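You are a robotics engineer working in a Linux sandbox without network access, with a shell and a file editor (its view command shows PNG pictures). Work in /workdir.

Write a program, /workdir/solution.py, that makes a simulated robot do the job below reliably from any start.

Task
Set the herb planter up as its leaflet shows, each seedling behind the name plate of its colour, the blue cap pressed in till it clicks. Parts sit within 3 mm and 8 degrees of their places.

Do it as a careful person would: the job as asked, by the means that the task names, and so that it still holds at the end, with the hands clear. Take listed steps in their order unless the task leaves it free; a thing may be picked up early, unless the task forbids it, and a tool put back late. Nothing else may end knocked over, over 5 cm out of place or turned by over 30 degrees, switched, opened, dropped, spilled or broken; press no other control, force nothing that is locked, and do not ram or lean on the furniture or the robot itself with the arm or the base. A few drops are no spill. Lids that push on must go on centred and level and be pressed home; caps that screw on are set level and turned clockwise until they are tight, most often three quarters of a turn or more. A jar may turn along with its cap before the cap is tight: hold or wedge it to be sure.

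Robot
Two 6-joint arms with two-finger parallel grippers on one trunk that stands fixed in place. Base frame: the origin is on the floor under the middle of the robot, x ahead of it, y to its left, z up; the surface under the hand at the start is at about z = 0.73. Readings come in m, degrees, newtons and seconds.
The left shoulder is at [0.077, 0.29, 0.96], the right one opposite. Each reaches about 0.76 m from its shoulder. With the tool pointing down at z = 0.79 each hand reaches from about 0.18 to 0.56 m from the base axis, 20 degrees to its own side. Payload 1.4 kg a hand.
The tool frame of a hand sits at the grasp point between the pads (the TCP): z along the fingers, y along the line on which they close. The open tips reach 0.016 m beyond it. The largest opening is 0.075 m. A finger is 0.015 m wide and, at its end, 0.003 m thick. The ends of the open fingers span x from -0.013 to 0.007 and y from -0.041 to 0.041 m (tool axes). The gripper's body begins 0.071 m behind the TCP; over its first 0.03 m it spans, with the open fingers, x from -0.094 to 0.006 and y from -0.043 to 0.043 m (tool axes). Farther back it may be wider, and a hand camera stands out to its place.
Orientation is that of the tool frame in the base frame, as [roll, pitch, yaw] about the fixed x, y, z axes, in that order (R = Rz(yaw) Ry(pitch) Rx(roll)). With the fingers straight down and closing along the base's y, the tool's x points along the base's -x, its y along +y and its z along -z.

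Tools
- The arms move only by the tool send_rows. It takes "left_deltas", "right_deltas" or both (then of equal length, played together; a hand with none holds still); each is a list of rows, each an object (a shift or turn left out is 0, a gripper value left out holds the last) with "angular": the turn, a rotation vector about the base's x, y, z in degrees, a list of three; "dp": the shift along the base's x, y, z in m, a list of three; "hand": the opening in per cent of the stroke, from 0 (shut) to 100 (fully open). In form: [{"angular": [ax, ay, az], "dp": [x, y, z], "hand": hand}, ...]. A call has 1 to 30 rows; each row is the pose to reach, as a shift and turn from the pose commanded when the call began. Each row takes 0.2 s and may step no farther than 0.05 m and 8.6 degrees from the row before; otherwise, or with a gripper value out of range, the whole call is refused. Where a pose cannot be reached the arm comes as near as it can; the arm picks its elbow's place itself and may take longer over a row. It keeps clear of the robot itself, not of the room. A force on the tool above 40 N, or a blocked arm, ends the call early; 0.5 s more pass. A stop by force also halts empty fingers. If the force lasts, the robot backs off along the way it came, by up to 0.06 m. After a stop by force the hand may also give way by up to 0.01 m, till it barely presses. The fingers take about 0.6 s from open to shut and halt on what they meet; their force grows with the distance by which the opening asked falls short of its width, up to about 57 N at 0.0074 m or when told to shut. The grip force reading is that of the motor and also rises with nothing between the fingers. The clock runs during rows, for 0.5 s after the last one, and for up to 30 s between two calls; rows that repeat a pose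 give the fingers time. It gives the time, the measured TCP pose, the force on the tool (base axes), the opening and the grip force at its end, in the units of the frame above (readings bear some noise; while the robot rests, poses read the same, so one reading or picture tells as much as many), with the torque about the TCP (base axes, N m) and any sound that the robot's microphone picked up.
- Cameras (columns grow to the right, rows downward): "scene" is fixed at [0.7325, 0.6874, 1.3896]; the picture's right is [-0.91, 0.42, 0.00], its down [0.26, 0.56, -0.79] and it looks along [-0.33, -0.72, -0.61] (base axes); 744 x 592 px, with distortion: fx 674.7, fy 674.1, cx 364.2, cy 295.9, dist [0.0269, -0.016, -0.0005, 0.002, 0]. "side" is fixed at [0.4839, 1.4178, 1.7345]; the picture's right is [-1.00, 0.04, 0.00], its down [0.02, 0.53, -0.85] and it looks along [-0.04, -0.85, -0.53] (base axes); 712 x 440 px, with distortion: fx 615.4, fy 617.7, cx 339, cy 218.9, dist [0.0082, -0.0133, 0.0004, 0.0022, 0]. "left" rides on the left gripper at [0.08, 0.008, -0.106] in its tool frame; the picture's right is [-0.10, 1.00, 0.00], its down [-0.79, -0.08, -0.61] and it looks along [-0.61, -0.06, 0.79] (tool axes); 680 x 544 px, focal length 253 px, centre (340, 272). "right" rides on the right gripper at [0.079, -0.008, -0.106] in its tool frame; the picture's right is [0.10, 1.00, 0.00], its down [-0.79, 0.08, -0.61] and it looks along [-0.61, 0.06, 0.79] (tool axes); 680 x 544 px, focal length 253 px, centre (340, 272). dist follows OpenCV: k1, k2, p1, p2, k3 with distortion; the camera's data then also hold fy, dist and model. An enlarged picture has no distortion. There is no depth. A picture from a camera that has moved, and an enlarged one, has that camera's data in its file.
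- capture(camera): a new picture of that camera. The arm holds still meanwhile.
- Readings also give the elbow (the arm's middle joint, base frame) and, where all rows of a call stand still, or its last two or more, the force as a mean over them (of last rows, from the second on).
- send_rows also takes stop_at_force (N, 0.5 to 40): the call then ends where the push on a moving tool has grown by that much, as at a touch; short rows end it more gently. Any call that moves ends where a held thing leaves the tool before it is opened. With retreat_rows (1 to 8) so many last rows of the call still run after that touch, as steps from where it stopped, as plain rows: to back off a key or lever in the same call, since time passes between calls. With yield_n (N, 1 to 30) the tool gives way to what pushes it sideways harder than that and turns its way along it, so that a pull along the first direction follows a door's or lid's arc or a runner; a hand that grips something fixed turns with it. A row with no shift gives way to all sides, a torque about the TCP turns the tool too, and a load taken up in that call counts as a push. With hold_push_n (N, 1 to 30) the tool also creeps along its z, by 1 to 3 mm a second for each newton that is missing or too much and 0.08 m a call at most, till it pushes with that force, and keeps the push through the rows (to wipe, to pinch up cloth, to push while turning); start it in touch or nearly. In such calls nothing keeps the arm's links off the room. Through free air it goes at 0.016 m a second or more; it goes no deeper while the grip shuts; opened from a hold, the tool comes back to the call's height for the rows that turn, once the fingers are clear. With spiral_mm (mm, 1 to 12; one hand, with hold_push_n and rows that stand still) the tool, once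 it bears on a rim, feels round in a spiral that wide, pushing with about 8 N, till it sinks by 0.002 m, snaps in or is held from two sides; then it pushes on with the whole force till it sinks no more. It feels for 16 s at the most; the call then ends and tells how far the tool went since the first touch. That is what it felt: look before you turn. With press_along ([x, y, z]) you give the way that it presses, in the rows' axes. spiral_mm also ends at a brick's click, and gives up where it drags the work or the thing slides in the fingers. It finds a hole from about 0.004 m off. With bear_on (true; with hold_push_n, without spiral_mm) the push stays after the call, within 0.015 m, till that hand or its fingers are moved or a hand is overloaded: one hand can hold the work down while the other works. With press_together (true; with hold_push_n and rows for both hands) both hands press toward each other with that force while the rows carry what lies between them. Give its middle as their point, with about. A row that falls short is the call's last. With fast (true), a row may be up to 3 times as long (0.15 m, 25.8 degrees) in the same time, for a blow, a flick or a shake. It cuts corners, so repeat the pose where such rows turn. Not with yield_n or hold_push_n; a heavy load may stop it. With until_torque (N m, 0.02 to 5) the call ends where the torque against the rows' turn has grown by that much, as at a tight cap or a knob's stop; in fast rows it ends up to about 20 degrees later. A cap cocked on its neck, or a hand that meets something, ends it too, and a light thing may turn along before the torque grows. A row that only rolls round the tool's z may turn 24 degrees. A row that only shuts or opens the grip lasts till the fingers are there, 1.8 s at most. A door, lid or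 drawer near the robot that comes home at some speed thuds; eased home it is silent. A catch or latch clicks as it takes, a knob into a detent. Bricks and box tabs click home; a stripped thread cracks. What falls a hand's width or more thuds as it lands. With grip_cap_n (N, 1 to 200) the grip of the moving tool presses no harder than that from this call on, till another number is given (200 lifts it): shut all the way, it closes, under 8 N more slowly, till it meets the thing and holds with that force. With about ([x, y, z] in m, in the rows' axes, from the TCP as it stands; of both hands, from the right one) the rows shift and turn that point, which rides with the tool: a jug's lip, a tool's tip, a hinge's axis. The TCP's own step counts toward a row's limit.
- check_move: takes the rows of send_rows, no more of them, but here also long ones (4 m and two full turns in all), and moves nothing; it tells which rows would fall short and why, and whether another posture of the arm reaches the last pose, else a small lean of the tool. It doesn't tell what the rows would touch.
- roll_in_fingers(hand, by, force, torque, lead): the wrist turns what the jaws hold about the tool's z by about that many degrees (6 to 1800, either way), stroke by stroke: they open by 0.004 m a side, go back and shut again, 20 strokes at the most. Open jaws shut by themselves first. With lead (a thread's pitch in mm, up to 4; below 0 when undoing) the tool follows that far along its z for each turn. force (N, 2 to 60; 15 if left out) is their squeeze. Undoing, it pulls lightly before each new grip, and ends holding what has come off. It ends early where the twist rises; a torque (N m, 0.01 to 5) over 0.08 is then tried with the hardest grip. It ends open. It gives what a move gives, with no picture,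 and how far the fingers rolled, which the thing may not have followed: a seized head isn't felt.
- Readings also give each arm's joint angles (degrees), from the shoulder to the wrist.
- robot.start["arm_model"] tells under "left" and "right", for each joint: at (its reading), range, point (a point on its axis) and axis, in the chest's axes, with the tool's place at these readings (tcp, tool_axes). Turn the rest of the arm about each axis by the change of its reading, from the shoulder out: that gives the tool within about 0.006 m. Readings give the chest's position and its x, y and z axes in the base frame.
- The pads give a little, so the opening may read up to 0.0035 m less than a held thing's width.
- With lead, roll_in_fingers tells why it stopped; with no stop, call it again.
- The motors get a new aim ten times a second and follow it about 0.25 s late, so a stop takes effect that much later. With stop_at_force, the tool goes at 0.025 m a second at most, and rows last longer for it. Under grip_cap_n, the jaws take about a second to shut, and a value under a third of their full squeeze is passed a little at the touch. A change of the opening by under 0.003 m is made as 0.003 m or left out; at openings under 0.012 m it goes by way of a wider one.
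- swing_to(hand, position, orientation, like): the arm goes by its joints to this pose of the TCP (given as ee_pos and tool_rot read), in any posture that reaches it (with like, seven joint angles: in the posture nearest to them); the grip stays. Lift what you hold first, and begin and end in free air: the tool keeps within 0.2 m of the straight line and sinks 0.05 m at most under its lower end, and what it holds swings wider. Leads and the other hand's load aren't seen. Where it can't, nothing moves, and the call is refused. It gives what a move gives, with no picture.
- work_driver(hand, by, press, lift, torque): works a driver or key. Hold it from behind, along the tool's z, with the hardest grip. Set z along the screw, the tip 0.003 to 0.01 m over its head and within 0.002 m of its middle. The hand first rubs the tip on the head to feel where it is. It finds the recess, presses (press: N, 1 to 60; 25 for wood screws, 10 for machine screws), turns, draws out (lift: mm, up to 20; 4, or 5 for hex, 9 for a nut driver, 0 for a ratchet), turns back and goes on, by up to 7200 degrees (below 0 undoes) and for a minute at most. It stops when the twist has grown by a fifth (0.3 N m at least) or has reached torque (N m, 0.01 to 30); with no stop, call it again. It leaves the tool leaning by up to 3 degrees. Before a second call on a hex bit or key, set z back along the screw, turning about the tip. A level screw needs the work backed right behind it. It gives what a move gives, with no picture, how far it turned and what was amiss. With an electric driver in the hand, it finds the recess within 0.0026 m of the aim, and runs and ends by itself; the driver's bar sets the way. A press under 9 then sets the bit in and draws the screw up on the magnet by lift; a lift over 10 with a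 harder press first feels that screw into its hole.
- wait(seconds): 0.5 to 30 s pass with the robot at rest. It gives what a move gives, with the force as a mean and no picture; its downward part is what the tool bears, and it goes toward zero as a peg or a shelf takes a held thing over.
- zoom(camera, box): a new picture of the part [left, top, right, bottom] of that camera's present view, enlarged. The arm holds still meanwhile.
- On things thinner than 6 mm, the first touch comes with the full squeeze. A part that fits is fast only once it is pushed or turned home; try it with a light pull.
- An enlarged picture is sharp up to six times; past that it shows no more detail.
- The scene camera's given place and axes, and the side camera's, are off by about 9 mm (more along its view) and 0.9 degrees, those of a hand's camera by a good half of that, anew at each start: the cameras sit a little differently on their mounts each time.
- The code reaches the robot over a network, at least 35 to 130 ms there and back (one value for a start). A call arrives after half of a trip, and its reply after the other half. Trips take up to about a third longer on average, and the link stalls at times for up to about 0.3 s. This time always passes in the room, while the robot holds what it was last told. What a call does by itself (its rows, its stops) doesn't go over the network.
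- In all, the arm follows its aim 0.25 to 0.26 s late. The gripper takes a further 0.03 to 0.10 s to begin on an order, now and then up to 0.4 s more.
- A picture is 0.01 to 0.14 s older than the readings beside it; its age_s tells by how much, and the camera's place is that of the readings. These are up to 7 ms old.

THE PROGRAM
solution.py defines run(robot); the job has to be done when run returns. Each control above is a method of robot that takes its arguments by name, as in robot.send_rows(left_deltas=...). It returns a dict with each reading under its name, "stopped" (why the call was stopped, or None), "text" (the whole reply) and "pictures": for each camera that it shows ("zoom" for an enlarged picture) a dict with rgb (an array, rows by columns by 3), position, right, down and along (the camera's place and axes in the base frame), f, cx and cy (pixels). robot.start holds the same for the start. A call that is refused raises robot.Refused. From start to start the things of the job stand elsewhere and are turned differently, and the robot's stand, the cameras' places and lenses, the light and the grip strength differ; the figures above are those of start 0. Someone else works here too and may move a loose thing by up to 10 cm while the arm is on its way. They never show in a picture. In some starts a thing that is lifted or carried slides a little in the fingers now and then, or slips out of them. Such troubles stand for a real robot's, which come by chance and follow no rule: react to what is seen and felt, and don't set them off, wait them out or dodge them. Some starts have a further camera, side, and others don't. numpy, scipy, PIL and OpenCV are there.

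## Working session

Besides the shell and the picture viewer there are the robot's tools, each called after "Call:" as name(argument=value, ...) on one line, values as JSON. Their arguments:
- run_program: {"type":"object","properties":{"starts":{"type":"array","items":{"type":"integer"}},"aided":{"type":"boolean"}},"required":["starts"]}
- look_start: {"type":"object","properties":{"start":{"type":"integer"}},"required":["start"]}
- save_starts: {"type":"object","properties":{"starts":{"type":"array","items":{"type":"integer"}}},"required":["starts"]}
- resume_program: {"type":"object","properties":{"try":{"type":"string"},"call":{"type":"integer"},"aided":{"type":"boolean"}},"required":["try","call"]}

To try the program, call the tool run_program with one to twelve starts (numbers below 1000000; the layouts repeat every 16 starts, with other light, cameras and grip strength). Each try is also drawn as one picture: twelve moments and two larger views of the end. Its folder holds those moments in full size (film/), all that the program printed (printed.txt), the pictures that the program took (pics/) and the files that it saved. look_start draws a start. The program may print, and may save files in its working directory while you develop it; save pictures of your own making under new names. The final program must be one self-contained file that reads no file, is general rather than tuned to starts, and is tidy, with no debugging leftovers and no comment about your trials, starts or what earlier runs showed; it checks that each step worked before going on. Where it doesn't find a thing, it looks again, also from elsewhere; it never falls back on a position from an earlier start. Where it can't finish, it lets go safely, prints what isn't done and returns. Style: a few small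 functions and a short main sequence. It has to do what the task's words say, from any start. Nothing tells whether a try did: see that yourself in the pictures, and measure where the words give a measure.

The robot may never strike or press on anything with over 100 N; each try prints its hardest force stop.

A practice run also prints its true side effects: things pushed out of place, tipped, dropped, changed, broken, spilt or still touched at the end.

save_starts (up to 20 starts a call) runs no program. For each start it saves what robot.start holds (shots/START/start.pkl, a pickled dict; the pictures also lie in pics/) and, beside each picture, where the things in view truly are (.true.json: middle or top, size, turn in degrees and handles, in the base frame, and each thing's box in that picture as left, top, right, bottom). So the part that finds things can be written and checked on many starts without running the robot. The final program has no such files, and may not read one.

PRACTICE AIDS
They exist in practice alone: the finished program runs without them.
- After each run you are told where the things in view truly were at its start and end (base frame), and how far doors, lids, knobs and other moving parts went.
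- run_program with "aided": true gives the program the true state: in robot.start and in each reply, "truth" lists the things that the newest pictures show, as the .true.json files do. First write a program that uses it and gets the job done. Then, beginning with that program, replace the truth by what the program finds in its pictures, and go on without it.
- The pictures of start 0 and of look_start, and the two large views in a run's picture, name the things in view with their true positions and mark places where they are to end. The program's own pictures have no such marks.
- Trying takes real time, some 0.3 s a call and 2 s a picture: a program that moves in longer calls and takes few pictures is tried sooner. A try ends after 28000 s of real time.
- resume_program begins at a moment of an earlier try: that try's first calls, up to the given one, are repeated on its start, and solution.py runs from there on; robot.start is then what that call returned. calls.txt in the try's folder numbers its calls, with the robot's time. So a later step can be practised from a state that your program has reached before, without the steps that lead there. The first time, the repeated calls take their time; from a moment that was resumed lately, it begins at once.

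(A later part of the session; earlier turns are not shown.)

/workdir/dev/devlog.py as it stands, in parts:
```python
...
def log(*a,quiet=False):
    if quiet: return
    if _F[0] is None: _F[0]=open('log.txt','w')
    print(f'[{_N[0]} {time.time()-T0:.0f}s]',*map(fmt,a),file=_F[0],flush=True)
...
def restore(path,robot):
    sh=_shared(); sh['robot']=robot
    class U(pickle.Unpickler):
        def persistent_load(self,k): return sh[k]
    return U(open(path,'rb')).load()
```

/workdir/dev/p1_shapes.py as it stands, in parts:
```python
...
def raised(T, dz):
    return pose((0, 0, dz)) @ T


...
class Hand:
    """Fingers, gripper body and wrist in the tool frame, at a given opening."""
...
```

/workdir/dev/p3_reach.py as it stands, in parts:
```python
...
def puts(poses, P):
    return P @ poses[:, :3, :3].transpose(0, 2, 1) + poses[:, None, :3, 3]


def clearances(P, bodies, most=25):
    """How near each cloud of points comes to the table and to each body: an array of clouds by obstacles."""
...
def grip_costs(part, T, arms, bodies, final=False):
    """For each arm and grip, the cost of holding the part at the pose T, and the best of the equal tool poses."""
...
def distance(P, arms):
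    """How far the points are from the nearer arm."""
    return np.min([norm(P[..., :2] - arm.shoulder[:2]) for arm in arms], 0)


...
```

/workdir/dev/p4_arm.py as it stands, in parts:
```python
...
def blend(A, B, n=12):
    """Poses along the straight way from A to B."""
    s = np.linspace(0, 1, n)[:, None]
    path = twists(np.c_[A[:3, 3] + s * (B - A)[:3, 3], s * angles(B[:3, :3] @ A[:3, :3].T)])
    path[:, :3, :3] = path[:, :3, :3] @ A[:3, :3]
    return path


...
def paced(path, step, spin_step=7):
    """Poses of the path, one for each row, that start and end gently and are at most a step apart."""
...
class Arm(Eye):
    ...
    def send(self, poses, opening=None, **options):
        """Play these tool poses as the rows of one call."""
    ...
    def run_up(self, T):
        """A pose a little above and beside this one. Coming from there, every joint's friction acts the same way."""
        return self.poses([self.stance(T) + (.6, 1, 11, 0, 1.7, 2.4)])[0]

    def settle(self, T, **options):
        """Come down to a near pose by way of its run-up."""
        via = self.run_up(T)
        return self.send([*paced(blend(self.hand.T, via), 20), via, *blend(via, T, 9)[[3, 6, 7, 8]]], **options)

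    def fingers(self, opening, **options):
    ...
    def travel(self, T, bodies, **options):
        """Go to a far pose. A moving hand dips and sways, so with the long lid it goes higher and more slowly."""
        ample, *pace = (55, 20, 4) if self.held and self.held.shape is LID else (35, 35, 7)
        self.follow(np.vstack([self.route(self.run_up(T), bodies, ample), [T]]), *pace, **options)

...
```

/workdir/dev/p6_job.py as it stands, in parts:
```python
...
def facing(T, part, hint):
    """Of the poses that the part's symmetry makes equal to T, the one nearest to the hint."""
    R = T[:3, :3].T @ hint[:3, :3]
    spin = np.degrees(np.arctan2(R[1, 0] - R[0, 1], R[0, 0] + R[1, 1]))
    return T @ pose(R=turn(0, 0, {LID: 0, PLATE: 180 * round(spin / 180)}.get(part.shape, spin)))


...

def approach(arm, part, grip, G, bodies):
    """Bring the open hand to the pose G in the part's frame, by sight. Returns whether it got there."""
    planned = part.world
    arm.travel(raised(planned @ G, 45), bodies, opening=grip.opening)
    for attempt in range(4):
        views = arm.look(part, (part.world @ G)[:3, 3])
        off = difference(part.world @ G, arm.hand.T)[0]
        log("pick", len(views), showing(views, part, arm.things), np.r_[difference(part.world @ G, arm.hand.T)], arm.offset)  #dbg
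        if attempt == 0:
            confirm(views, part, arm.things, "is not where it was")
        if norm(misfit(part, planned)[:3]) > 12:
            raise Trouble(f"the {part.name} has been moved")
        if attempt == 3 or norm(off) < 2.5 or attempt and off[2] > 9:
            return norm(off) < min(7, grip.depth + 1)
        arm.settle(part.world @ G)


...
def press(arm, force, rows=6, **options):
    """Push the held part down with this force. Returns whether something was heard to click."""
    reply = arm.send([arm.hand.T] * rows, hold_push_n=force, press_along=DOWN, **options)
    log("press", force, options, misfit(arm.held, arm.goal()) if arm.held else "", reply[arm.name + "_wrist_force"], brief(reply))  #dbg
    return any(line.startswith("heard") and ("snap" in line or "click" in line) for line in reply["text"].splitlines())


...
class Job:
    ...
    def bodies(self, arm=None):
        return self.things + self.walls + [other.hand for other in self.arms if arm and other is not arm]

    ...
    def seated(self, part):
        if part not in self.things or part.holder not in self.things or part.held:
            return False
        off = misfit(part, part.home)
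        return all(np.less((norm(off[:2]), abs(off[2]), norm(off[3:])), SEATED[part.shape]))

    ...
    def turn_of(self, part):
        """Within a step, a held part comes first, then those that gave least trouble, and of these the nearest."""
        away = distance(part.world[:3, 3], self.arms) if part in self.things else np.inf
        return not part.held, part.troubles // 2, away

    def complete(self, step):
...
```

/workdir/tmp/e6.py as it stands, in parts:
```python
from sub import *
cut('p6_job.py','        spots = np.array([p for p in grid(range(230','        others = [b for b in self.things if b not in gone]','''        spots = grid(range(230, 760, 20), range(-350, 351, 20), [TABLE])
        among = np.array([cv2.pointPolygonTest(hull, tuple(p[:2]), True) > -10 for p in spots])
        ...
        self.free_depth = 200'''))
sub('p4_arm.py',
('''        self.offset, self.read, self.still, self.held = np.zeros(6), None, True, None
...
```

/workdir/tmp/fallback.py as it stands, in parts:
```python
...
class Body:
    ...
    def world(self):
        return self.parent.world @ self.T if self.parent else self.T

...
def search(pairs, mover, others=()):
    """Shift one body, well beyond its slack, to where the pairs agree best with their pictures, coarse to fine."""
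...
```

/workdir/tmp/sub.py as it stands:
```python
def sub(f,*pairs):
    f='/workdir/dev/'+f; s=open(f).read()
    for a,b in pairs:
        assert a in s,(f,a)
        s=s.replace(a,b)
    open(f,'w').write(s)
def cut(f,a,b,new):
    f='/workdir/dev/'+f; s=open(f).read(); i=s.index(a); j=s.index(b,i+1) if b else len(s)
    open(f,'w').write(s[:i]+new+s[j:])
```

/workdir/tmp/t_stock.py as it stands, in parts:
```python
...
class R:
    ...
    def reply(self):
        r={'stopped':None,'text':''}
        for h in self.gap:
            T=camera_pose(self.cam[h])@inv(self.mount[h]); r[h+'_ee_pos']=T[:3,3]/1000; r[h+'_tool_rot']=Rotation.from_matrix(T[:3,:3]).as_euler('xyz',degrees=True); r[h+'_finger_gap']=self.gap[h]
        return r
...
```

```bash
cd /workdir; grep -n "press" runs/065_start279/log.txt | cut -c1-330; cat dev/p5_find.py; ls runs/065_start279 | grep -v "^o\|^cp"
```

```text
139:[33 752s] press 4 {} [-0.2 -0.3 -0.8 -0.3 -0.  -0.1] [-1.9, 1.6, 4.2] 
156:[38 817s] press 4 {} [ 0.3  0.3  0.7  0.2  0.2 -0. ] [-0.2, 0.4, 3.8] 
157:[38 820s] press 14 {} [-0.2  0.5 -1.9  0.2  0.3  0. ] [1.3, 1.2, 14.9] heard: snap
175:[45 900s] press 4 {} [ 0.1  0.5 43.5 -0.3 -0.1 -0. ] [0.7, 1.3, 1.1] 
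from p4_arm import *
# ---------------------------------------------------------------- finding things on the table

HERBS = {"basil": "purple", "chives": "green", "thyme": "yellow"}
LEAFLET = [[f"{herb} plate" for herb in HERBS], ["lid"], ["cap"], ["dipstick"], ["cup 1", "cup 2", "cup 3"],
           [f"{herb} seedling" for herb in HERBS]]
# For each kind of part: how deep it goes into its seat and its play there.
DEPTH = {PLATE: 10, LID: 7.2, CAP: 6.7, STICK: 52, CUP: 35.8, POT: 39.5}
PLAY = {PLATE: .6, LID: 1, CAP: .3, STICK: .7, CUP: 2, POT: 2.3}
CUP_RIM_Z = LID_Z[1] + CUP.top - DEPTH[CUP]
SETTLED = np.array([1, 1, .5, .5, .5, 1])  # the slack of a part that has been seen in its seat
MIDDLE = np.array([470, 0, 750.])


class Thing(Body):
    """A thing of the kit. A part has a holder that it goes on, and its seat's mouth there."""

    def __init__(self, name, shape, colour, holder=None, mouth=None):
        super().__init__(None, shape, name=name, colour=colour)
        self.holder, self.seat, self.troubles = holder, holder and raised(pose(mouth), -DEPTH[shape]), 0

    @property
    def home(self):
        return self.holder.world @ self.seat


def new_kit():
    """The things by name, in the order in which they are looked for."""
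    trough = Thing("trough", TROUGH, "cream")
    lid = Thing("lid", LID, "wood", trough, (0, 0, RIM_Z))
    cups = [Thing(f"cup {k + 1}", CUP, "black", lid, (x, 0, LID_Z[1])) for k, x in enumerate(CUP_X)]
    pots = [Thing(f"{herb} seedling", POT, HERBS[herb], lid, (x, 0, CUP_RIM_Z)) for herb, x in zip(HERBS, CUP_X)]
    plates = [Thing(f"{herb} plate", PLATE, HERBS[herb], trough, (x, SLOT_Y, SLOT_Z)) for herb, x in zip(HERBS, CUP_X)]
    things = [trough, lid, Thing("rack", RACK, "wood"), Thing("cap", CAP, "blue", lid, (CAP_X, 0, LID_Z[1])),
              Thing("dipstick", STICK, "red", lid, (STICK_X, 0, LID_Z[1])), Thing("dipstick block", STAND, "wood")]
    return {thing.name: thing for thing in things + cups + pots + plates}


def table_slack(shape, shift=2):
    return shift * np.array([1, 1, 0, 0, 0, 0 if isinstance(shape, Lathe) else 70 / norm(shape.hi[:2] + 40)])


def seat_slack(shape):
    return np.array([1.5, .6, 3, 3, 7, 1] if shape is PLATE else [PLAY[shape]] * 2 + [3, 3, 3, 1])


def places(body, kit, known):
    """Where such a thing can stand: rough poses, each with the shifts to try from it and their step."""
    rack, stick = kit["rack"], kit["dipstick"]
    if body.shape is PLATE:
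        return [(raised(rack.world, 6), grid(range(-90, 91, 4), [0], [0]) @ rack.world[:3, :3].T, 4)] * (rack in known)
    if body.shape is STAND:
        return [(pose((*stick.world[:2, 3], TABLE), turn(0, 0, spin)), np.zeros((1, 3)), 4)
                for spin in range(0, 90, 10)] * (stick in known)
    spins, step = {TROUGH: (360, 9), LID: (360, 9), RACK: (180, 9)}.get(body.shape, (1, 4.5))
    shifts = grid(*[np.arange(-90, 90, step)] * 2, [0])
    middles = list(grid(range(220, 761, 180), range(-360, 361, 180), [TABLE + 6 * (body.shape is STICK)]))
    middles += [body.home[:3, 3]] if body.shape is LID and body.T is not None and body.holder in known else []
    return [(pose(middle, turn(0, 0, spin)), shifts, step) for middle in middles for spin in range(0, spins, 8)]


def scan(views, body, places, known):
    """The likeliest poses of the thing, from a coarse look at every place."""
    found = []
    for body.T, shifts, step in places:
        scores = []
        for view in views:
            back = inv(view.camera.world)
            Q, kinds = marks(view, body, None, 60)
            level = int(np.clip(np.log2(step * view.f / norm(put(back, body.T[:3, 3]))) - .5, 0, 4))
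            evidence = view.evidence((Q + (shifts @ back[:3, :3].T)[:, None]).astype(np.float32), kinds, level)
            scores.append(np.sqrt(evidence[:, kinds < 8].mean(1) * (evidence[:, kinds >= 8].mean(1) + .02)))
        score = np.mean(scores, 0)
        found += [(score[k], pose(shifts[k]) @ body.T) for k in np.argsort(-score)[:3000 // len(places)]]
    picked = []
    for _, T in sorted(found, key=lambda entry: -entry[0]):
        if len(picked) < 8 and all(norm(T[:3, 3] - U[:3, 3]) > 25 or T[:3, 0] @ U[:3, 0] < .9 for U in picked):
            picked += [] if taken(body, T, known) else [T]
    return picked


def rate(views, body, others):
    """The thing's certainty when each camera may give a little."""
    pairs = [(view, body) for view in views]
    with keeping(pairs):
        fit(pairs, others, (3, 2))
        return certainty(views, body, others)


def taken(body, T, known):
    """Whether the middle of the thing, at the pose T, would lie within another one."""
    middle = put(T, (body.shape.lo + body.shape.hi) / 2)
    return any(box_dist(put(inv(b.world), middle), b.shape.lo, b.shape.hi) < 4
               for b in known if b.shape is not STICK and body not in b.chain())


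def in_seat(views, part, known):
    """Whether the part shows at its seat. It is then left there, in the pose that fits best."""
    part.T, part.parent, part.slack = part.seat, part.holder, seat_slack(part.shape)
    refind(views, part, part, part.slack, known)
    part.slack = np.minimum(part.slack, SETTLED)
    log("seat", part.name, rate(views, part, known))  #dbg
    return rate(views, part, known) > .8


def find(views, body, kit, known):
    """Look for a thing at its seat and all over the table, and add it to the known ones if it is there."""
    if body.T is not None and body.holder in known and in_seat(views, body, known):
        return known.append(body)
    least = {POT: .84, TROUGH: .95}.get(body.shape, .7)  # a jar is much like a pot, the leaflet's foot like a trough
    best, body.parent = (least, None), None
    tried = []  #dbg
    for body.T in scan(views, body, places(body, kit, known), known):
        body.slack = table_slack(body.shape, 6)
        search([(view, body) for view in views], body, known)
        sure = rate(views, body, known)
        tried.append(f"{sure:.2f}@{body.T[0, 3]:.0f},{body.T[1, 3]:.0f}")  #dbg
        if sure > best[0] and not taken(body, body.T, known):
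            best = sure, body.T
        if best[0] > max(.9, least + .1):
            break
    log("find", body.name, len(views), best[0], *tried)  #dbg
    if best[1] is not None:
        body.T, body.slack = best[1], table_slack(body.shape)
        known.append(body)


def adjust(views, known, anchors, shift=None):
    """Fit the cameras and all known things together. With a shift, things may move that far on the table."""
    slacks = {body: body.slack for body in known}
    for body in known:
        body.slack = table_slack(body.shape, shift) if shift else body.slack
    fit([(view, b) for view in views for b in known if not b.held], known, (4, 3, 3, 2, 2), anchors=anchors)
    for body, slack in slacks.items():
        body.slack = slack


def take_stock(sights, kit, known):
    """Bring the known things up to date from one new view of each eye."""
    first, anchors, views = not known, {eye.mover: eye.mover.T for eye, _ in sights}, []
    for eye, view in sights:
        if not known or eye.doubt <= 2 or eye.register(view, 1 + first):
            views.append(view)
            adjust(views, known, anchors, 40 * first)
        for body in kit.values():
            if first and len(known) < 6 and body not in known and body.shape is not TROUGH:  # too faint for one view
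                find(views, body, kit, known)
                adjust(views, known, anchors, 40)
    for body in [b for b in kit.values() if not b.held]:
        if body in known and not any(b.name and b not in known for b in body.chain()):
            least = .8 if body.shape in (TROUGH, LID) else .6  # long things also fit partly where they are not
            if certainty(views, body, known) < least + .1:
                refind(views, body, body, 2 * body.slack + np.array([0, 0, 3, 0, 2, 0]) * (body.shape is LID), known)
            if not certainty(views, body, known) < least:
                continue
        if body in known:
            log("lost", body.name, certainty(views, body, known))  #dbg
            known.remove(body)
        find(views, body, kit, known)
    adjust(views, known, anchors, 10 * first)
    for eye, view in sights:
        if view in views and known:
            eye.trust()
    snap(eye, views)  #dbg
calls.txt
film
film.png
log.txt
pics
printed.txt
solution.py
```

```bash
cd /workdir; grep -v "moving\|register" runs/065_start279/log.txt | sed -n '/call .* lid/,/call .* cup/p' | cut -c1-200 | head -70; grep -v "send_rows$\|wait$\|zoom$\|capture$" runs/065_start279/calls.txt | head; grep -c "!" runs/065_*/log.txt
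```

```text
[23 560s] --- call 215 lid
[23 583s] lid right rest width 22 depth 7 [ 12.1 555.  -43.7 152.8   5.4  11.6] [ 41.4 384.6  11.1 178.3  29.6  81.1]
[23 596s] route 5 3 1.14 1031.54
[23 602s] help True
[24 613s] pick 5 1.07 [-2.4  7.5 45.5 -0.6  0.4 -0.4] [ 0.7 -8.5  1.4 -2.7  1.3 -0.4]
[25 619s] pick 2 1.04 [ 1.4 -0.2  0.9  0.  -0.2  0.5] [ 0.7 -8.2  1.9 -2.8  1.4 -0.4]
[25 623s] held 20.50 0.97 [-0.2  0.4 -0.1  0.4  0.   0.1]
[26 642s] hover [ 4.1  3.7 21.3 -0.9 -0.1  0.4] 1.14 [109. 104. 107.  44. 108.] [-1.   0.5  1.1 -0.4 -0.3 -0.4]
[27 657s] hover [-0.4 -0.6 -0.4 -0.2  0.   0.3] 1.20 [107. 106. 107.  67. 109.] [-1.1  0.6  1.3 -0.4 -0.2 -0.5]
[27 661s] lowering [-0.6 -0.7  0.5 -0.   0.3  0.2]
[27 661s] lower 0.00 [-0.6 -0.7  0.5 -0.   0.3  0.2]
[28 671s] placed [109. 106. 106.  79. 109.] [-0.4  0.  -0.  -0.   0.   0.3]
[28 671s] --- call 264 lid
[28 673s] lid left final width 58 depth 7 [-37.1 492.9  20.2 179.3 -10.3 -86.4] [-34.5 486.8  20.2 174.1   7.9  56. ]
[28 673s] route 2 0 2.51 1039.55
[29 686s] pick 2 1.05 [ 1.2  3.6 46.5  0.1  0.2 -0.3] [ 0.4  1.4 -2.9  0.4  0.4 -0.2]
[30 692s] pick 2 1.06 [-0.3  3.4 -1.3  0.2  0.6 -0. ] [ 0.6  1.8 -3.4  0.6  0.5 -0.2]
[31 698s] pick 2 1.06 [ 0.8 -0.9  0.   0.  -0.1  0.2] [ 0.6  1.7 -3.6  0.6  0.5 -0.2]
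[31 702s] held 57.20 1.08 [-0.1 -1.1 -0.   0.  -0.1 -0.3]
[32 734s] hover [-0.1 -2.4 16.7 -0.7  0.3 -1.6] 1.15 [102. 102.  99. 103. 104.] [-0.3 -1.2  0.1  0.  -0.  -0.3]
[33 748s] hover [-0.6 -0.8 -0.4 -0.3 -0.  -0.1] 1.19 [101. 103. 104. 101. 104.] [-0.3 -1.2  0.2  0.1 -0.1 -0.3]
[33 752s] press 4 {} [-0.2 -0.3 -0.8 -0.3 -0.  -0.1] [-1.9, 1.6, 4.2] 
[33 752s] lower 0.00 [-0.1  0.3 -0.8 -0.   0.3 -0.1]
[34 762s] placed [102. 105. 105. 101. 108.] [ 0.2 -0.1 -0.  -0.2  0.  -0.1]
[34 762s] --- call 310 cap
[34 763s] cap right final width 27 depth 6 [  9.2 347.8 -33.4 173.6   2.5  21.7] [ 29.  480.9  30.6 173.1  -1.4  -0.1]
[34 766s] route 3 1 1.22 1034.75
[35 771s] pick 2 0.95 [ 1.6  5.6 45.4 -0.3 -0.9 -0. ] [ 0.8 -7.5  0.9 -3.   1.4  0.1]
[36 777s] pick 2 1.01 [-0.3 -0.8 -0.1 -0.2 -0.1 -0.2] [ 0.7 -7.   1.3 -2.9  1.4  0.1]
[36 780s] held 25.30 1.04 [-0.6 -0.  -0.3  0.7 -0.1 -0. ]
[36 782s] route 7 5 2.85 873.32
[37 801s] hover [ 0.7  2.2 16.6 -0.1  1.   0.1] 1.04 [101. 105.  87.  24.  92.] [-1.  -0.  -0.   0.7  0.4  0. ]
[38 813s] hover [0.2 0.4 0.3 0.2 0.3 0.1] 1.03 [104. 104.  90.  nan 105.] [-1.  -0.   0.   0.5  0.4  0. ]
[38 817s] press 4 {} [ 0.3  0.3  0.7  0.2  0.2 -0. ] [-0.2, 0.4, 3.8] 
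[38 820s] press 14 {} [-0.2  0.5 -1.9  0.2  0.3  0. ] [1.3, 1.2, 14.9] heard: snap
[38 820s] lower 0.00 [-0.4  0.3 -1.9 -0.   0.4  0. ]
[39 831s] placed [102. 102. 104.  nan  97.] [-0.  -0.   0.1 -0.1 -0.   0. ]
[39 831s] --- call 354 dipstick
[39 831s] dipstick right final width 16 depth 7 [ 38.6 363.5  16.3 182.7  -1.8   3.4] [ 29.7 467.8  29.  182.8  -2.  -65.5]
[39 831s] route 3 1 2.00 864.43
[40 837s] pick 2 1.00 [-2.4  2.8 48.7 -0.2 -0.4 -0.3] [ 2.1 -4.4 -1.2 -3.   2.   1.2]
[41 843s] pick 2 1.01 [ 1.  -0.3  1.4 -0.1 -0.1 -0. ] [ 1.9 -4.2 -0.6 -3.   2.   1.1]
[41 848s] held 14.60 0.98 [-0.  -1.  -0.  -0.6  0.1  0. ]
[42 865s] hover [-4.6 -1.3 16.7 -0.1  0.6 -0.1] 0.98 [102. 106. 101.   0.  99.] [ 0.2 -1.  -0.5 -0.6  0.4 -0. ]
[43 877s] hover [ 0.7 -0.7  2.7 -0.2  0.1 -0. ] 0.99 [103. 106.  99.   4. 101.] [ 0.2 -1.  -0.4 -0.5  0.5  0. ]
[44 886s] hover [-2.   0.6 -1.3  0.4  0.3 -0.1] 1.00 [102. 107. 100.   3. 101.] [ 0.2 -1.  -0.4 -0.5  0.5  0. ]
[45 897s] hover [ 0.2  0.2 -1.2 -0.2  0.1 -0.1] 1.01 [104. 107.  96.   1.  98.] [ 0.2 -1.  -0.4 -0.4  0.4  0. ]
[45 900s] press 4 {} [ 0.1  0.5 43.5 -0.3 -0.1 -0. ] [0.7, 1.3, 1.1] 
[45 903s] lowering [ 0.3  0.3  1.5  0.1 -0.2  0.2]
[45 903s] lower 0.00 [ 0.3  0.3  1.5  0.1 -0.2  0.2]
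[46 912s] placed [ 98. 106. 106.  12. 102.] [-0.1 -1.1  0.4 -0.5  0.5  0. ]
[46 912s] --- call 409 cup 3
runs/065_start273/log.txt:0
runs/065_start275/log.txt:0
runs/065_start277/log.txt:0
runs/065_start278/log.txt:0
runs/065_start279/log.txt:0
runs/065_start282/log.txt:0
runs/065_start285/log.txt:0
runs/065_start287/log.txt:1
```

```bash
cd /workdir; grep -B14 -A22 "!" runs/065_start287/log.txt | grep -v "moving" | cut -c1-260; cat runs/065_start287/printed.txt; grep -n "press" runs/065_start27[3578]/log.txt runs/065_start282/log.txt| cut -c1-200
```

```text
[5 226s] hover [ 3.   0.3 22.6 -0.4 -0.4 -0.1] 1.02 [85. 94. 80. 95. 60.] [-0.3  0.  -0.6  0.  -0.6  0. ]
[6 238s] hover [-0.4 -0.4 -0.2  0.3  0.4  0.4] 1.03 [ 90. 101.  93.  94.  73.] [-0.7  0.  -0.4  0.  -0.3  0. ]
[6 241s] slid down -1 [18.9  0.4  4.8] False
[6 244s] slid on [18.5 -0.1  4. ] [-24.9   0.3  10.9]
[6 246s] slid on [22.   1.1  4.3] [-21.5   1.5  11. ]
[6 248s] slid on [22.4  0.2  5.5] [-21.1   0.2  12.2]
[6 250s] slid in [22.8  1.5  2.8] [-20.9   1.5   8. ]
[6 252s] slid in [23.   0.3  0.8] [-20.7   0.2   6. ]
[6 254s] lowering [-1.4  0.6 -0.2  0.3  0.1  0.1]
[6 254s] lower 0.00 [-1.4  0.6 -0.2  0.3  0.1  0.1]
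[7 265s] slid seen [22.5 -0.1 -0. ] [-21.5  -0.2   0. ] [-0.7  0.1 -0.1  0.  -0.1  0. ]
[7 265s] lower 0.00 [-0.1 -0.6 -0.   0.4  0.3 -0.2]
[7 269s]   ! None right hand out of reach, approached as far as the arm can: row 1 (row 1: the arm can't take that pose from this posture; short by 0.0 m and 3.0 degrees) []
[8 278s] placed [ 96. 107.  95.  96.  88.] [-0.3  0.6 -0.1  1.5 -0.   0. ]
[8 278s] --- call 75 basil plate
[8 278s] basil plate left final width 4 depth 10 [-49.8 426.4 -23.4 181.4   0.3  74.8] [-32.5 493.4 -21.4 181.4   0.3 102.3]
[8 278s] route 4 2 2.80 1039.55
[9 287s] pick 2 1.00 [ 2.3 -4.8 46.4  0.6  1.2 -0.3] [-0.7  1.5 -3.3 -0.1 -0.8 -0.3]
[10 294s] pick 2 0.90 [ 1.1  2.3 -2.1  0.5 -0.4  0.5] [-0.7  0.5 -3.8 -0.1 -1.1 -0.4]
[11 298s] pick 2 0.96 [ 0.2 -0.4 -0.5 -0.1  0.3  0. ] [-0.6  0.3 -3.3 -0.1 -1.1 -0.3]
[11 302s] held 3.10 0.98 [-0.  -0.1 -0.   0.  -0.1 -0. ]
[11 304s] route 5 3 0.08 854.10
[12 323s] hover [-2.6  0.7 23.7 -1.1  0.6  0. ] 0.97 [ 92. 103.  80.  98.  95.] [ 0.  -0.1 -0.7  0.  -0.3  0. ]
[13 336s] hover [-1.  -1.3 -0.2 -0.2  0.4 -0.1] 0.96 [102. 104.  84. 106.  64.] [ 0.2 -0.1 -0.4  0.  -0.7  0. ]
[14 348s] hover [-0.1 -0.1 -1.6  0.2  0.   0.1] 0.94 [ 96. 104.  83. 100.  63.] [ 0.2 -0.1 -0.5  0.  -0.5  0. ]
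[14 353s] slid down 1 [18.8  1.6  8.9] False
[14 356s] slid nudge 2.50 [19.3  1.1  3.5]
[14 358s] slid on [21.4  1.2  3.6] [-22.1   0.9   9.9]
[14 361s] slid on [23.7  0.1  3.3] [-19.8   0.    9.7]
[14 363s] slid in [23.7  0.7 -0.2] [-19.9   1.2   5.4]
The planter is set up.
runs/065_start273/log.txt:114:[30 658s] press 4 {} [ 0.4  0.1  0.2  0.3 -0.4 -0. ] [-4.6, 4.6, 5.9] 
runs/065_start273/log.txt:132:[36 752s] press 4 {} [ 0.3  0.4 -0.8 -0.2 -0.2 -0. ] [-1.7, -0.9, 8.0] heard: snap
runs/065_start273/log.txt:148:[42 829s] press 4 {} [ 0.3  1.  34.1 -0.   0.1 -0. ] [-0.2, -0.1, 3.1] 
runs/065_start275/log.txt:160:[49 1060s] press 4 {} [ 0.1  2.   0.4  0.5 -0.3  0.3] [-6.3, 5.4, 7.3] 
runs/065_start275/log.txt:175:[55 1131s] press 4 {} [ 1.1 -0.  -0.9  0.3 -0.6  0. ] [-9.9, -5.4, 8.5] 
runs/065_start275/log.txt:176:[55 1134s] press 14 {} [ 0.1 -0.2 -3.4  0.3 -0.5  0. ] [-5.1, -2.6, 17.1] heard: snap
runs/065_start275/log.txt:199:[64 1231s] press 4 {} [-0.2  0.  33.  -0.1  0.4 -0. ] [0.0, 0.3, 2.4] 
runs/065_start277/log.txt:181:[50 1108s] press 4 {} [-0.5  3.4 -1.6  1.   0.2  0. ] [1.9, -3.9, 9.8] 
runs/065_start277/log.txt:197:[55 1171s] press 4 {} [ 0.5  1.3 -0.8 -0.1  0.9  0. ] [-9.6, -2.7, 9.4] 
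runs/065_start277/log.txt:198:[55 1174s] press 14 {} [-0.5  0.6 -3.1 -0.2  1.   0. ] [-10.0, -2.6, 16.3] heard: snap
runs/065_start277/log.txt:215:[61 1234s] press 4 {} [ 0.2 -0.6 32.8 -0.4 -0.   0. ] [-3.0, -0.5, 1.9] 
runs/065_start278/log.txt:110:[27 550s] press 4 {} [-0.5  0.3  0.5 -0.2 -0.  -0. ] [-0.6, -0.3, 5.6] 
runs/065_start278/log.txt:127:[32 642s] press 4 {} [-1.2  0.4 -0.  -0.   0.5 -0. ] [3.3, 0.7, 8.1] 
runs/065_start278/log.txt:128:[32 645s] press 14 {} [-1.8  0.1 -1.6  0.   0.8  0. ] [6.0, 0.7, 16.1] heard: snap
runs/065_start278/log.txt:144:[37 708s] press 4 {} [ 0.7  0.3 43.6 -0.1 -0.1  0. ] [-0.9, -0.2, 2.2] 
runs/065_start282/log.txt:110:[30 637s] press 4 {} [-0.1  0.6 -1.2  0.2  0.1 -0. ] [3.9, -2.9, 8.8] 
runs/065_start282/log.txt:127:[36 713s] press 4 {} [ 0.2  0.1 -1.7  0.  -0.4 -0. ] [1.5, 1.1, 9.9] heard: snap
runs/065_start282/log.txt:144:[41 781s] press 4 {} [ 0.7 -0.4 35.7 -0.  -0.1  0. ] [-0.1, 0.6, 3.0] 
```

```bash
cd /workdir; grep -c TROUBLE runs/065_*/log.txt; grep -h TROUBLE runs/065_start2{73,75,77,78,79,82,87}/log.txt; grep -v "moving\|register" runs/065_start279/log.txt | sed -n '/call 409/,$p' | cut -c1-150 | head -90; grep -n "moving" runs/065_start279/log.txt | awk '{ if (length($0)>0) print }' | grep -E "[ \[-][3-9]\.|[0-9][0-9]\." | head
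```

```text
runs/065_start273/log.txt:0
runs/065_start275/log.txt:0
runs/065_start277/log.txt:0
runs/065_start278/log.txt:0
runs/065_start279/log.txt:0
runs/065_start282/log.txt:0
runs/065_start285/log.txt:19
runs/065_start287/log.txt:0
[46 912s] --- call 409 cup 3
[46 913s] cup 3 left final width 51.40 depth 9 [-12.  411.9  -8.8 161.9  -0.3   0.8] [-38.9 504.   26.2 162.   -1.2  -1.9]
[46 918s] route 2 0 0.58 1037.29
[47 924s] pick 2 0.90 [ 0.   5.6 45.4  0.2  0.6 -0.3] [ 0.6  2.5 -1.7  0.5  0.6 -0.2]
[48 929s] pick 2 0.99 [ 1.3 -0.8 -0.7 -0.2 -0.1  0.1] [ 0.6  2.8 -2.1  0.5  0.6 -0.2]
[48 933s] held 48.60 0.95 [ 0.  -1.1  0.  -0.2  0.1  0. ]
[48 936s] route 7 5 3.53 893.66
[49 957s] hover [-3.9  1.  18.4  0.2  0.4 -0.3] 1.06 [91. 94. 85. 90. 91.] [ 0.2 -1.  -0.2 -0.   0.2 -0.1]
[50 971s] hover [-2.3 -0.1 -4.6 -0.2  0.5 -0.2] 1.06 [99. 92. 84. 87. 93.] [ 0.2 -0.7 -0.2  0.2  0.2 -0.1]
[51 986s] hover [ 2.4 -0.3  2.   0.1 -0.5  0. ] 1.05 [ 92.  89.  81.  81. 100.] [ 0.2 -0.7 -0.2 -0.   0.1 -0.1]
[52 997s] hover [-1.1  0.4 -0.6  0.2  0.3  0.1] 1.05 [94. 92. 80. 83. 97.] [ 0.1 -0.7 -0.2 -0.1  0.1 -0. ]
[52 1001s] lowering [-0.5  0.1  2.9  0.1 -0.1  0.2]
[52 1002s] lowering [ 0.1 -0.7 -0.4 -0.  -0.2  0.2]
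[52 1002s] lower 7.00 [ 0.1 -0.7 -0.4 -0.  -0.2  0.2]
[53 1008s] before release [ 1.1 -0.3  7.1  0.2 -0.3 -0. ] [ 0.2 -0.8 -0.2 -0.3  0.   0. ]
[53 1010s] lowering [ 0.3 -0.2 -0.4  0.  -0.3  0.1]
[53 1010s] lower 7.00 [ 0.3 -0.2 -0.4  0.  -0.3  0.1]
[54 1021s] before release [ 0.4 -0.2  6.3  0.2 -0.2  0. ] [ 0.2 -0.8 -0.2 -0.2  0.1  0. ]
[55 1034s] placed [ 99. 102.  97.  96. 100.] [ 0.1 -0.5  0.1 -0.1 -0.   0. ]
[55 1034s] --- call 480 cup 1
[55 1035s] cup 1 left final width 51.40 depth 9 [  0.2 476.4 -10.8 179.1  -0.2   0.7] [-30.9 471.1  24.2 179.2  -0.1  53.7]
[55 1035s] route 4 2 3.03 863.51
[56 1042s] pick 2 0.88 [-0.2 -1.  54.4 -0.9 -0.3 -0.2] [ 0.4  3.  -2.2  0.6  0.6 -0.4]
[57 1048s] pick 2 0.86 [ 1.5  0.6 -1.8 -0.1 -0.5  0.4] [ 0.4  2.7 -2.4  0.4  0.7 -0.6]
[57 1052s] held 48.10 0.79 [-0.1  0.3 -0.1 -0.7  0.1 -0.2]
[58 1067s] hover [-1.5 -2.  19.9 -0.4  0.6 -0.3] 1.04 [89. 82. 86. 78. 92.] [-0.2  0.4 -0.  -0.5  0.2 -0.2]
[59 1078s] hover [-0.6 -0.2 -1.6 -0.5 -0.4 -0. ] 1.05 [88. 85. 87. 88. 89.] [-0.3  0.4 -0.1  0.1  0.1 -0.2]
[59 1082s] lowering [-0.5 -0.4  2.   0.1 -0.1  0. ]
[59 1082s] lower 9.00 [-0.5 -0.4  2.   0.1 -0.1  0. ]
[60 1090s] before release [ 0.5 -0.2 10.9 -0.  -0.2  0. ] [-0.4  0.4 -0.   0.3 -0.1 -0.2]
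[61 1101s] placed [100. 107. 108.  99. 102.] [ 0.3  0.   0.2  0.  -0.  -0. ]
[61 1101s] --- call 527 cup 2
[61 1101s] cup 2 left final width 51.40 depth 9 [-14.1 511.4  -4.9 161.3  -0.8  -1.3] [-32.2 470.5  30.  168.1  13.9  51.1]
[62 1109s] pick 2 0.93 [-0.6  0.2 51.4 -0.2 -0.1 -0.1] [ 0.5  1.5 -2.9  0.3  0.5 -0.4]
[63 1113s] pick 2 0.99 [ 1.7 -0.1  0.3 -0.3  0.  -0.1] [ 0.5  2.5 -2.7  0.6  0.6 -0.4]
[63 1117s] held 48.50 0.98 [-0.4  1.  -0.3 -0.2  0.  -0.5]
[64 1131s] hover [-1.7 -2.1 20.7 -0.4  0.   0.1] 1.07 [100. 100.  92.  88.  95.] [-0.3  1.  -0.5 -0.2  0.  -0.6]
[65 1144s] hover [-0.6  0.7  0.4  0.7 -0.1 -0.4] 1.06 [ 92. 102.  81.  85.  96.] [-0.3  0.9 -0.6 -0.5 -0.  -0.4]
[65 1147s] lowering [ 0.2 -0.3  1.1  0.3 -0.3  0.1]
[65 1147s] lower 9.00 [ 0.2 -0.3  1.1  0.3 -0.3  0.1]
[66 1156s] before release [-0.  -0.5  9.1 -0.3  0.3  0. ] [-0.3  0.8 -0.7 -0.  -0.1 -0.6]
[67 1166s] placed [104. 108. 100. 101.  98.] [ 0.4  0.   0.1  0.   0.  -0. ]
[67 1166s] --- call 571 thyme seedling
[67 1167s] thyme seedling right final width 32 depth 9 [ 20.5 361.6  -5.8 165.1  -2.   -2.3] [ 34.4 483.2  33.7 165.1  -1.4  -0.5]
[67 1167s] route 2 0 2.07 1042.58
[68 1177s] pick 2 1.08 [-1.7  6.5 47.9 -0.7 -0.4 -0.1] [ 1.2 -6.6  1.9 -2.9  1.7  0.2]
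[69 1184s] pick 2 1.06 [ 1.5 -3.1 -1.  -0.3  0.1 -0.3] [ 1.  -5.6  1.6 -2.7  1.7  0.1]
[70 1189s] pick 2 1.06 [-0.3  0.9 -0.7  0.1  0.   0. ] [ 1.1 -5.6  1.3 -2.7  1.7  0.1]
[70 1194s] held 31.20 1.08 [0.1 1.4 0.  0.3 0.1 0.2]
[71 1210s] hover [-1.1  0.8 18.1 -0.5  0.4 -0. ] 1.04 [108. 108. 107.  nan 108.] [ 0.3  1.4 -0.2  0.2  0.1  0.2]
[72 1221s] hover [ 1.3  0.2  1.6  0.1 -0.2  0. ] 1.02 [108. 108. 107.  nan 108.] [ 0.3  1.4 -0.2  0.2  0.   0.3]
[72 1224s] lowering [-0.9 -0.8 -0.1  0.1 -0.1  0. ]
[72 1225s] lowering [ 0.5  0.7 -1.1  0.1 -0.3  0.1]
[72 1226s] lowering [ 2.1  1.8  0.6  0.2 -0.4  0.1]
[72 1229s] lowering [ 0.4 -0.2 -0.4 -0.1  0.1  0. ]
[72 1229s] lower 6.00 [ 0.4 -0.2 -0.4 -0.1  0.1  0. ]
[73 1235s] before release [ 0.3 -0.5  5.3 -0.1  0.2 -0. ] [ 0.2  1.4 -0.   0.3  0.2  0.2]
[74 1246s] placed [105. 105. 105.  nan 102.] [ 0.4 -0.3 -0.1  0.3 -0.2  0. ]
[74 1246s] --- call 628 basil seedling
[74 1247s] basil seedling right final width 32 depth 9 [  8.9 377.8 -14.6 146.6  -3.1  -1.7] [ 43.2 506.4  24.9 146.7  -4.2  -3. ]
[75 1255s] pick 2 1.04 [-5.1 -3.8 53.2  0.3  0.1 -0.4] [ 1.1 -6.6  3.7 -2.7  1.9 -0. ]
[76 1260s] pick 2 1.02 [ 1.8  0.7 -0.1 -0.   0.3 -0.2] [ 1.1 -6.2  3.6 -2.6  1.8  0.2]
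[76 1266s] held 31.40 0.96 [ 0.   0.6 -0.1 -0.2  0.2  0.1]
[77 1284s] hover [ 0.4  4.  14.3 -0.6  0.4 -0. ] 1.04 [ 94. 107. 107.  nan 101.] [-0.1  0.5 -0.5 -0.2 -0.1  0.2]
[78 1295s] hover [ 1.6 -0.   0.6  0.1 -0.2  0.2] 1.05 [ 96. 104. 104.  nan  98.] [-0.1  0.5 -0.5 -0.3 -0.2  0.3]
[78 1298s] lowering [-0.4 -0.9  0.  -0.2  0.3  0.3]
[78 1299s] lowering [-0.4 -0.3 -1.3  0.1 -0.1  0.3]
[78 1299s] lower 7.00 [-0.4 -0.3 -1.3  0.1 -0.1  0.3]
[79 1307s] before release [ 0.2 -1.2  5.4 -0.4  0.2 -0. ] [ 0.   0.6 -0.2  0.   0.3 -0. ]
[79 1308s] lowering [ 0.8 -0.6 -1.5 -0.4  0.1  0.3]
[79 1309s] lowering [-1.5 -0.6 -3.1 -0.4  0.2  0.3]
[79 1311s] lowering [ 0.8 -0.8 -1.   0.1 -0.  -0.2]
[79 1311s] lowering [-0.1  0.6 -0.1  0.2 -0.1 -0.2]
[79 1311s] lower 7.00 [-0.1  0.6 -0.1  0.2 -0.1 -0.2]
[80 1318s] before release [ 0.4 -0.4  6.7  0.2  0.1 -0. ] [-0.   0.6 -0.1 -0.1  0.5  0.1]
[81 1326s] placed [ 85. 105. 106.  nan 103.] [ 0.3 -0.3 -0.3  0.1 -0.2 -0. ]
[81 1326s] --- call 686 chives seedling
[81 1327s] chives seedling right final width 32 depth 9 [ 14.  506.2  -5.2 157.9  -0.9   3.2] [ 39.1 495.6  34.2 157.8  -0.5   4.2]
[82 1333s] pick 2 1.03 [-3.4 -4.2 53.   0.4  0.5 -0.8] [ 0.9 -5.8  1.9 -2.5  1.6 -0.3]
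[83 1337s] pick 2 1.02 [-0.7  1.1  0.4  0.   0.2 -0.1] [ 1.  -5.4  1.6 -2.4  1.6 -0.2]
[83 1341s] held 31.40 1.04 [ 0.   1.1 -0.  -0.  -0.   0.1]
[84 1354s] hover [-1.4  3.9 14.7 -0.6  0.2 -0.2] 1.03 [ 94. 108. 105.  nan 105.] [ 0.1  1.1 -0.2  0.   0.   0.1]
[85 1363s] hover [-1.4 -0.5 -0.9  0.1  0.2  0.2] 1.03 [ 91. 106. 105.  nan 105.] [ 0.2  1.1 -0.3 -0.  -0.1  0.1]
[85 1366s] lowering [ 0.5  0.7  3.6  0.2 -0.1  0.2]
[85 1367s] lowering [-1.   1.  -0.8  0.3 -0.2  0.3]
[85 1368s] lowering [ 1.8  1.5  0.2  0.4 -0.3  0.1]
[85 1369s] lowering [ 1.8  1.3  0.3  0.3 -0.4  0.1]
[85 1370s] lowering [-0.5 -0.4 -0.7 -0.1  0.1  0. ]
[85 1370s] lower 5.00 [-0.5 -0.4 -0.7 -0.1  0.1  0. ]
[86 1378s] before release [-0.9 -0.7  4.9 -0.1  0.7  0. ] [ 0.2  1.1 -0.1  0.1  0.2  0. ]
```

```bash
cd /workdir; grep -l "slipped" runs/*/printed.txt | while read f; do echo "$f: $(grep -h slipped $f | sed 's/Looking again, as the //; s/ slipped out of the fingers.//' | tr '\n' ';') => $(tail -1 $f | cut -c1-70)"; done; ls -d runs/0[3-6]* | wc -l; cat dev/exp.py dev/exp_main.py tmp/stub.py tmp/build.py dev/head.txt
```

```text
runs/024_start100/printed.txt: lid; => The planter is set up.
runs/030_start143/printed.txt: lid; => Not seen in place: cup 2, cup 3, basil seedling, chives seedling, thym
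runs/033_start157/printed.txt: cup 3; => Not seen in place: lid, cap, dipstick, cup 3, basil seedling, chives s
runs/056_start267/printed.txt: basil seedling; => The planter is set up.
runs/064_start263/printed.txt:     raise Trouble(f"the {part.name});p4_arm.Trouble: the lid slipped out of the fingers; => p4_arm.Trouble: the lid slipped out of the fingers
112
import p6_job,devlog,os,re,traceback
def run(robot):
    try:
        if os.path.exists('/workdir/dev/limit.txt'):
            keep=eval(open('/workdir/dev/limit.txt').read())
            p6_job.LEAFLET[:]=[s for k,s in enumerate(p6_job.LEAFLET) if k in keep]
        if os.path.exists('/workdir/dev/noside.txt'):
            robot.start['pictures'].pop('side',None)
        if os.path.exists('/workdir/dev/resume.txt'):
            path=open('/workdir/dev/resume.txt').read().strip(); r=devlog.Counting(robot,int(re.findall(r'cp(\d+)',path)[0]))
            job=devlog.restore(path,r)
            if os.path.exists('/workdir/dev/labjob.py'):
                import labjob; return labjob.main(job)
            p6_job.main(job)
        else: p6_job.run(devlog.Counting(robot))
    except Exception:
        devlog.log(traceback.format_exc()); raise
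import p6_job,devlog,os,re,traceback
def run(robot):
    try:
        if os.path.exists('/workdir/dev/limit.txt'):
            keep=eval(open('/workdir/dev/limit.txt').read())
            p6_job.LEAFLET[:]=[s for k,s in enumerate(p6_job.LEAFLET) if k in keep]
        if os.path.exists('/workdir/dev/resume.txt'):
            path=open('/workdir/dev/resume.txt').read().strip(); r=devlog.Counting(robot,int(re.findall(r'cp(\d+)',path)[0]))
            p6_job.main(devlog.restore(path,r))
        else: p6_job.run(devlog.Counting(robot))
    except Exception:
        devlog.log(traceback.format_exc()); raise
import sys
sys.path.insert(0,'/workdir/dev')
from exp import run
import re,sys
out=[]
for f in 'p1_shapes p2_fit p3_reach p4_arm p5_find p6_job'.split():
    L=[l for l in open(f'/workdir/dev/{f}.py').read().split('\n') if not l.rstrip().endswith('#dbg') and not re.match(r'from p\d_',l)]
    out.append('\n'.join(L).strip('\n'))
head=open('/workdir/dev/head.txt').read()
open(sys.argv[1] if len(sys.argv)>1 else '/workdir/solution.py','w').write(head+'\n\n\n'.join(out)+'\n')
"""Sets up the herb planter in the leaflet's order: name plates, lid, cap, dipstick, cups and seedlings.

The parts are found by fitting their shapes to the cameras' pictures. The same fits tell where the hands
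truly are, so each part is picked and placed by sight, eased into its seat by touch and looked at again.
Where no single grip serves, a part is put down on the way and taken anew. Before the lid goes on, it is
used to draw nearer any cup or seedling that stands too far for the fingers.
"""
```

```bash
cd /workdir/tmp; mkdir -p bak5; cp ../dev/p*.py bak5/; cat > e1.py <<'EOF'
from sub import *
sub('p4_arm.py',
('''        """Come down to a near pose by way of its run-up."""
        via = self.run_up(T)
        return self.send([*paced(blend(self.hand.T, via), 20), via, *blend(via, T, 9)[[3, 6, 7, 8]]], **options)
''','''        """Come down to a near pose by way of its run-up. A hand that is higher than that goes sideways first."""
        via = self.run_up(T)
        corners = [self.hand.T, *[raised(via, dz) for dz in [self.hand.T[2, 3] - via[2, 3]] if dz > 0], via]
        rows = [row for A, B in zip(corners, corners[1:]) for row in paced(blend(A, B), 20)]
        self.send([*rows, via, *blend(via, T, 9)[[3, 6, 7, 8]]])
'''),('def settle(self, T, **options):','def settle(self, T):'))
sub('p6_job.py',
('''def approach(arm, part, grip, G, bodies):
''','''def standoff(T, opening, bodies):
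    """A pose so far above this one that the hand touches nothing there, even if it arrives well off its aim."""
    poses = np.array([raised(T, dz) for dz in range(45, 80, 5)])
    return poses[clearances(puts(poses, Hand(opening).skin), bodies, 20).min(1).clip(0, 20).argmax()]


def approach(arm, part, grip, G, bodies):
'''),
('arm.travel(raised(planned @ G, 45), bodies, opening=grip.opening)','arm.travel(standoff(planned @ G, grip.opening, bodies), bodies, opening=grip.opening)'),
('''        """Within a step, a held part comes first, then those that gave least trouble, and of these the nearest."""
        away = distance(part.world[:3, 3], self.arms) if part in self.things else np.inf
        return not part.held, part.troubles // 2, away
''','''        """Within a step, a held part comes first, then those that gave least trouble, and of these the easiest."""
        known = part in self.things and part.holder in self.things
        ends = [(part.world, False), (facing(part.home, part, part.world), True)] if known else []
        costs = sum(grip_costs(part, T, self.arms, self.bodies(), final)[0] for T, final in ends)
        log("turn", part.name, np.min(costs))  #dbg
        return not part.held, part.troubles // 2, not known, np.min(costs)
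'''),
('log("press", force, options, misfit','log("press", reply["stopped"], force, options, misfit'))
EOF
python3 e1.py; grep -n "settle(" ../dev/p*.py; cat > t_turn.py <<'EOF'
import sys,glob,re,time; sys.path.insert(0,'/workdir/dev')
from p6_job import *
import p6_job,devlog
p6_job.log=lambda *a,**k: None
for run in sys.argv[1:]:
    print(run)
    for l in open(run+'/log.txt'):
        m=re.search(r'--- call (\d+) (.*)',l)
        if not m or m[2] in ('lid','cap','dipstick'): continue
        job=devlog.restore(f'{run}/cp{m[1]}.pkl',None)
        step=next(s for s in job.steps if job.kit[m[2]] in s)
        todo=[p for p in step if not job.seated(p)]
        if len(todo)<3: continue
        t=time.time()
        print('  was',m[2],{p.name:round(float(job.turn_of(p)[3]),1) for p in todo},round(time.time()-t,1))
EOF
python3 t_turn.py ../runs/065_start2*
```

```text
../dev/p4_arm.py:177:    def settle(self, T):
../dev/p6_job.py:58:        arm.settle(part.world @ G)
../dev/p6_job.py:95:        arm.settle(holding(arm, target()))
../runs/065_start273
  was chives plate {'basil plate': 0.3, 'chives plate': 0.2, 'thyme plate': 0.6} 0.6
  was cup 3 {'cup 1': 0.7, 'cup 2': 1.0, 'cup 3': 2.6} 2.8
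  was thyme seedling {'basil seedling': 2.4, 'chives seedling': 36.3, 'thyme seedling': 1.5} 1.8
../runs/065_start275
  was chives plate {'basil plate': 0.9, 'chives plate': 0.3, 'thyme plate': 0.8} 0.5
  was cup 3 {'cup 1': 0.8, 'cup 2': 4.3, 'cup 3': 1.7} 2.1
  was thyme seedling {'basil seedling': 4.2, 'chives seedling': 3.6, 'thyme seedling': 1.8} 1.6
../runs/065_start277
  was chives plate {'basil plate': 0.9, 'chives plate': 0.9, 'thyme plate': 2.3} 0.5
  was cup 2 {'cup 1': 1.2, 'cup 2': 1.7, 'cup 3': 2.2} 2.7
  was thyme seedling {'basil seedling': 7.4, 'chives seedling': 3.3, 'thyme seedling': 2.0} 1.4
../runs/065_start278
  was basil plate {'basil plate': 0.8, 'chives plate': 0.5, 'thyme plate': 0.3} 0.6
  was cup 1 {'cup 1': 1.7, 'cup 2': 19.1, 'cup 3': 2.7} 1.8
  was thyme seedling {'basil seedling': 1.5, 'chives seedling': 1.3, 'thyme seedling': 0.7} 2.3
../runs/065_start279
  was chives plate {'basil plate': 0.2, 'chives plate': 0.2, 'thyme plate': 0.3} 0.5
  was cup 3 {'cup 1': 1.0, 'cup 2': 1.2, 'cup 3': 1.4} 2.4
  was thyme seedling {'basil seedling': 1.7, 'chives seedling': 1.1, 'thyme seedling': 0.9} 2.4
../runs/065_start282
  was chives plate {'basil plate': 0.6, 'chives plate': 0.2, 'thyme plate': 0.6} 0.4
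  was cup 3 {'cup 1': 0.8, 'cup 2': 1.0, 'cup 3': 2.0} 2.5
  was thyme seedling {'basil seedling': 4.2, 'chives seedling': 9.7, 'thyme seedling': 1.7} 1.5
../runs/065_start285
  was basil plate {'basil plate': 0.8, 'chives plate': 0.5, 'thyme plate': 0.3} 0.5
  was cup 1 {'cup 1': 1.7, 'cup 2': 3.2, 'cup 3': 4.1} 1.8
  was basil seedling {'basil seedling': 1.6, 'chives seedling': 1.1, 'thyme seedling': 0.8} 2.6
../runs/065_start287
  was thyme plate {'basil plate': 1.0, 'chives plate': 0.8, 'thyme plate': 0.3} 0.6
  was cup 1 {'cup 1': 1.9, 'cup 2': 1.6, 'cup 3': 3.7} 2.2
  was basil seedling {'basil seedling': 1.4, 'chives seedling': 1.0, 'thyme seedling': 0.7} 2.7
```

```bash
cd /workdir/tmp; cat > e2.py <<'EOF'
from sub import *
sub('p4_arm.py',
('''        corners = [self.hand.T, *[raised(via, dz) for dz in [self.hand.T[2, 3] - via[2, 3]] if dz > 0], via]
        rows = [row for A, B in zip(corners, corners[1:]) for row in paced(blend(A, B), 20)]
        self.send([*rows, via, *blend(via, T, 9)[[3, 6, 7, 8]]])
''','''        over = raised(via, max(self.hand.T[2, 3] - via[2, 3], 0))
        rows = [*paced(blend(self.hand.T, over), 20), *paced(blend(over, via), 20), via]
        self.send(rows + list(blend(via, T, 9)[[3, 6, 7, 8]]))
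'''))
EOF
python3 e2.py; python3 build.py /workdir/tmp/built.py; python3 -c "import ast;ast.parse(open('/workdir/tmp/built.py').read())"; cat /workdir/solution.py
```

```text
import sys
sys.path.insert(0,'/workdir/dev')
from exp import run
```

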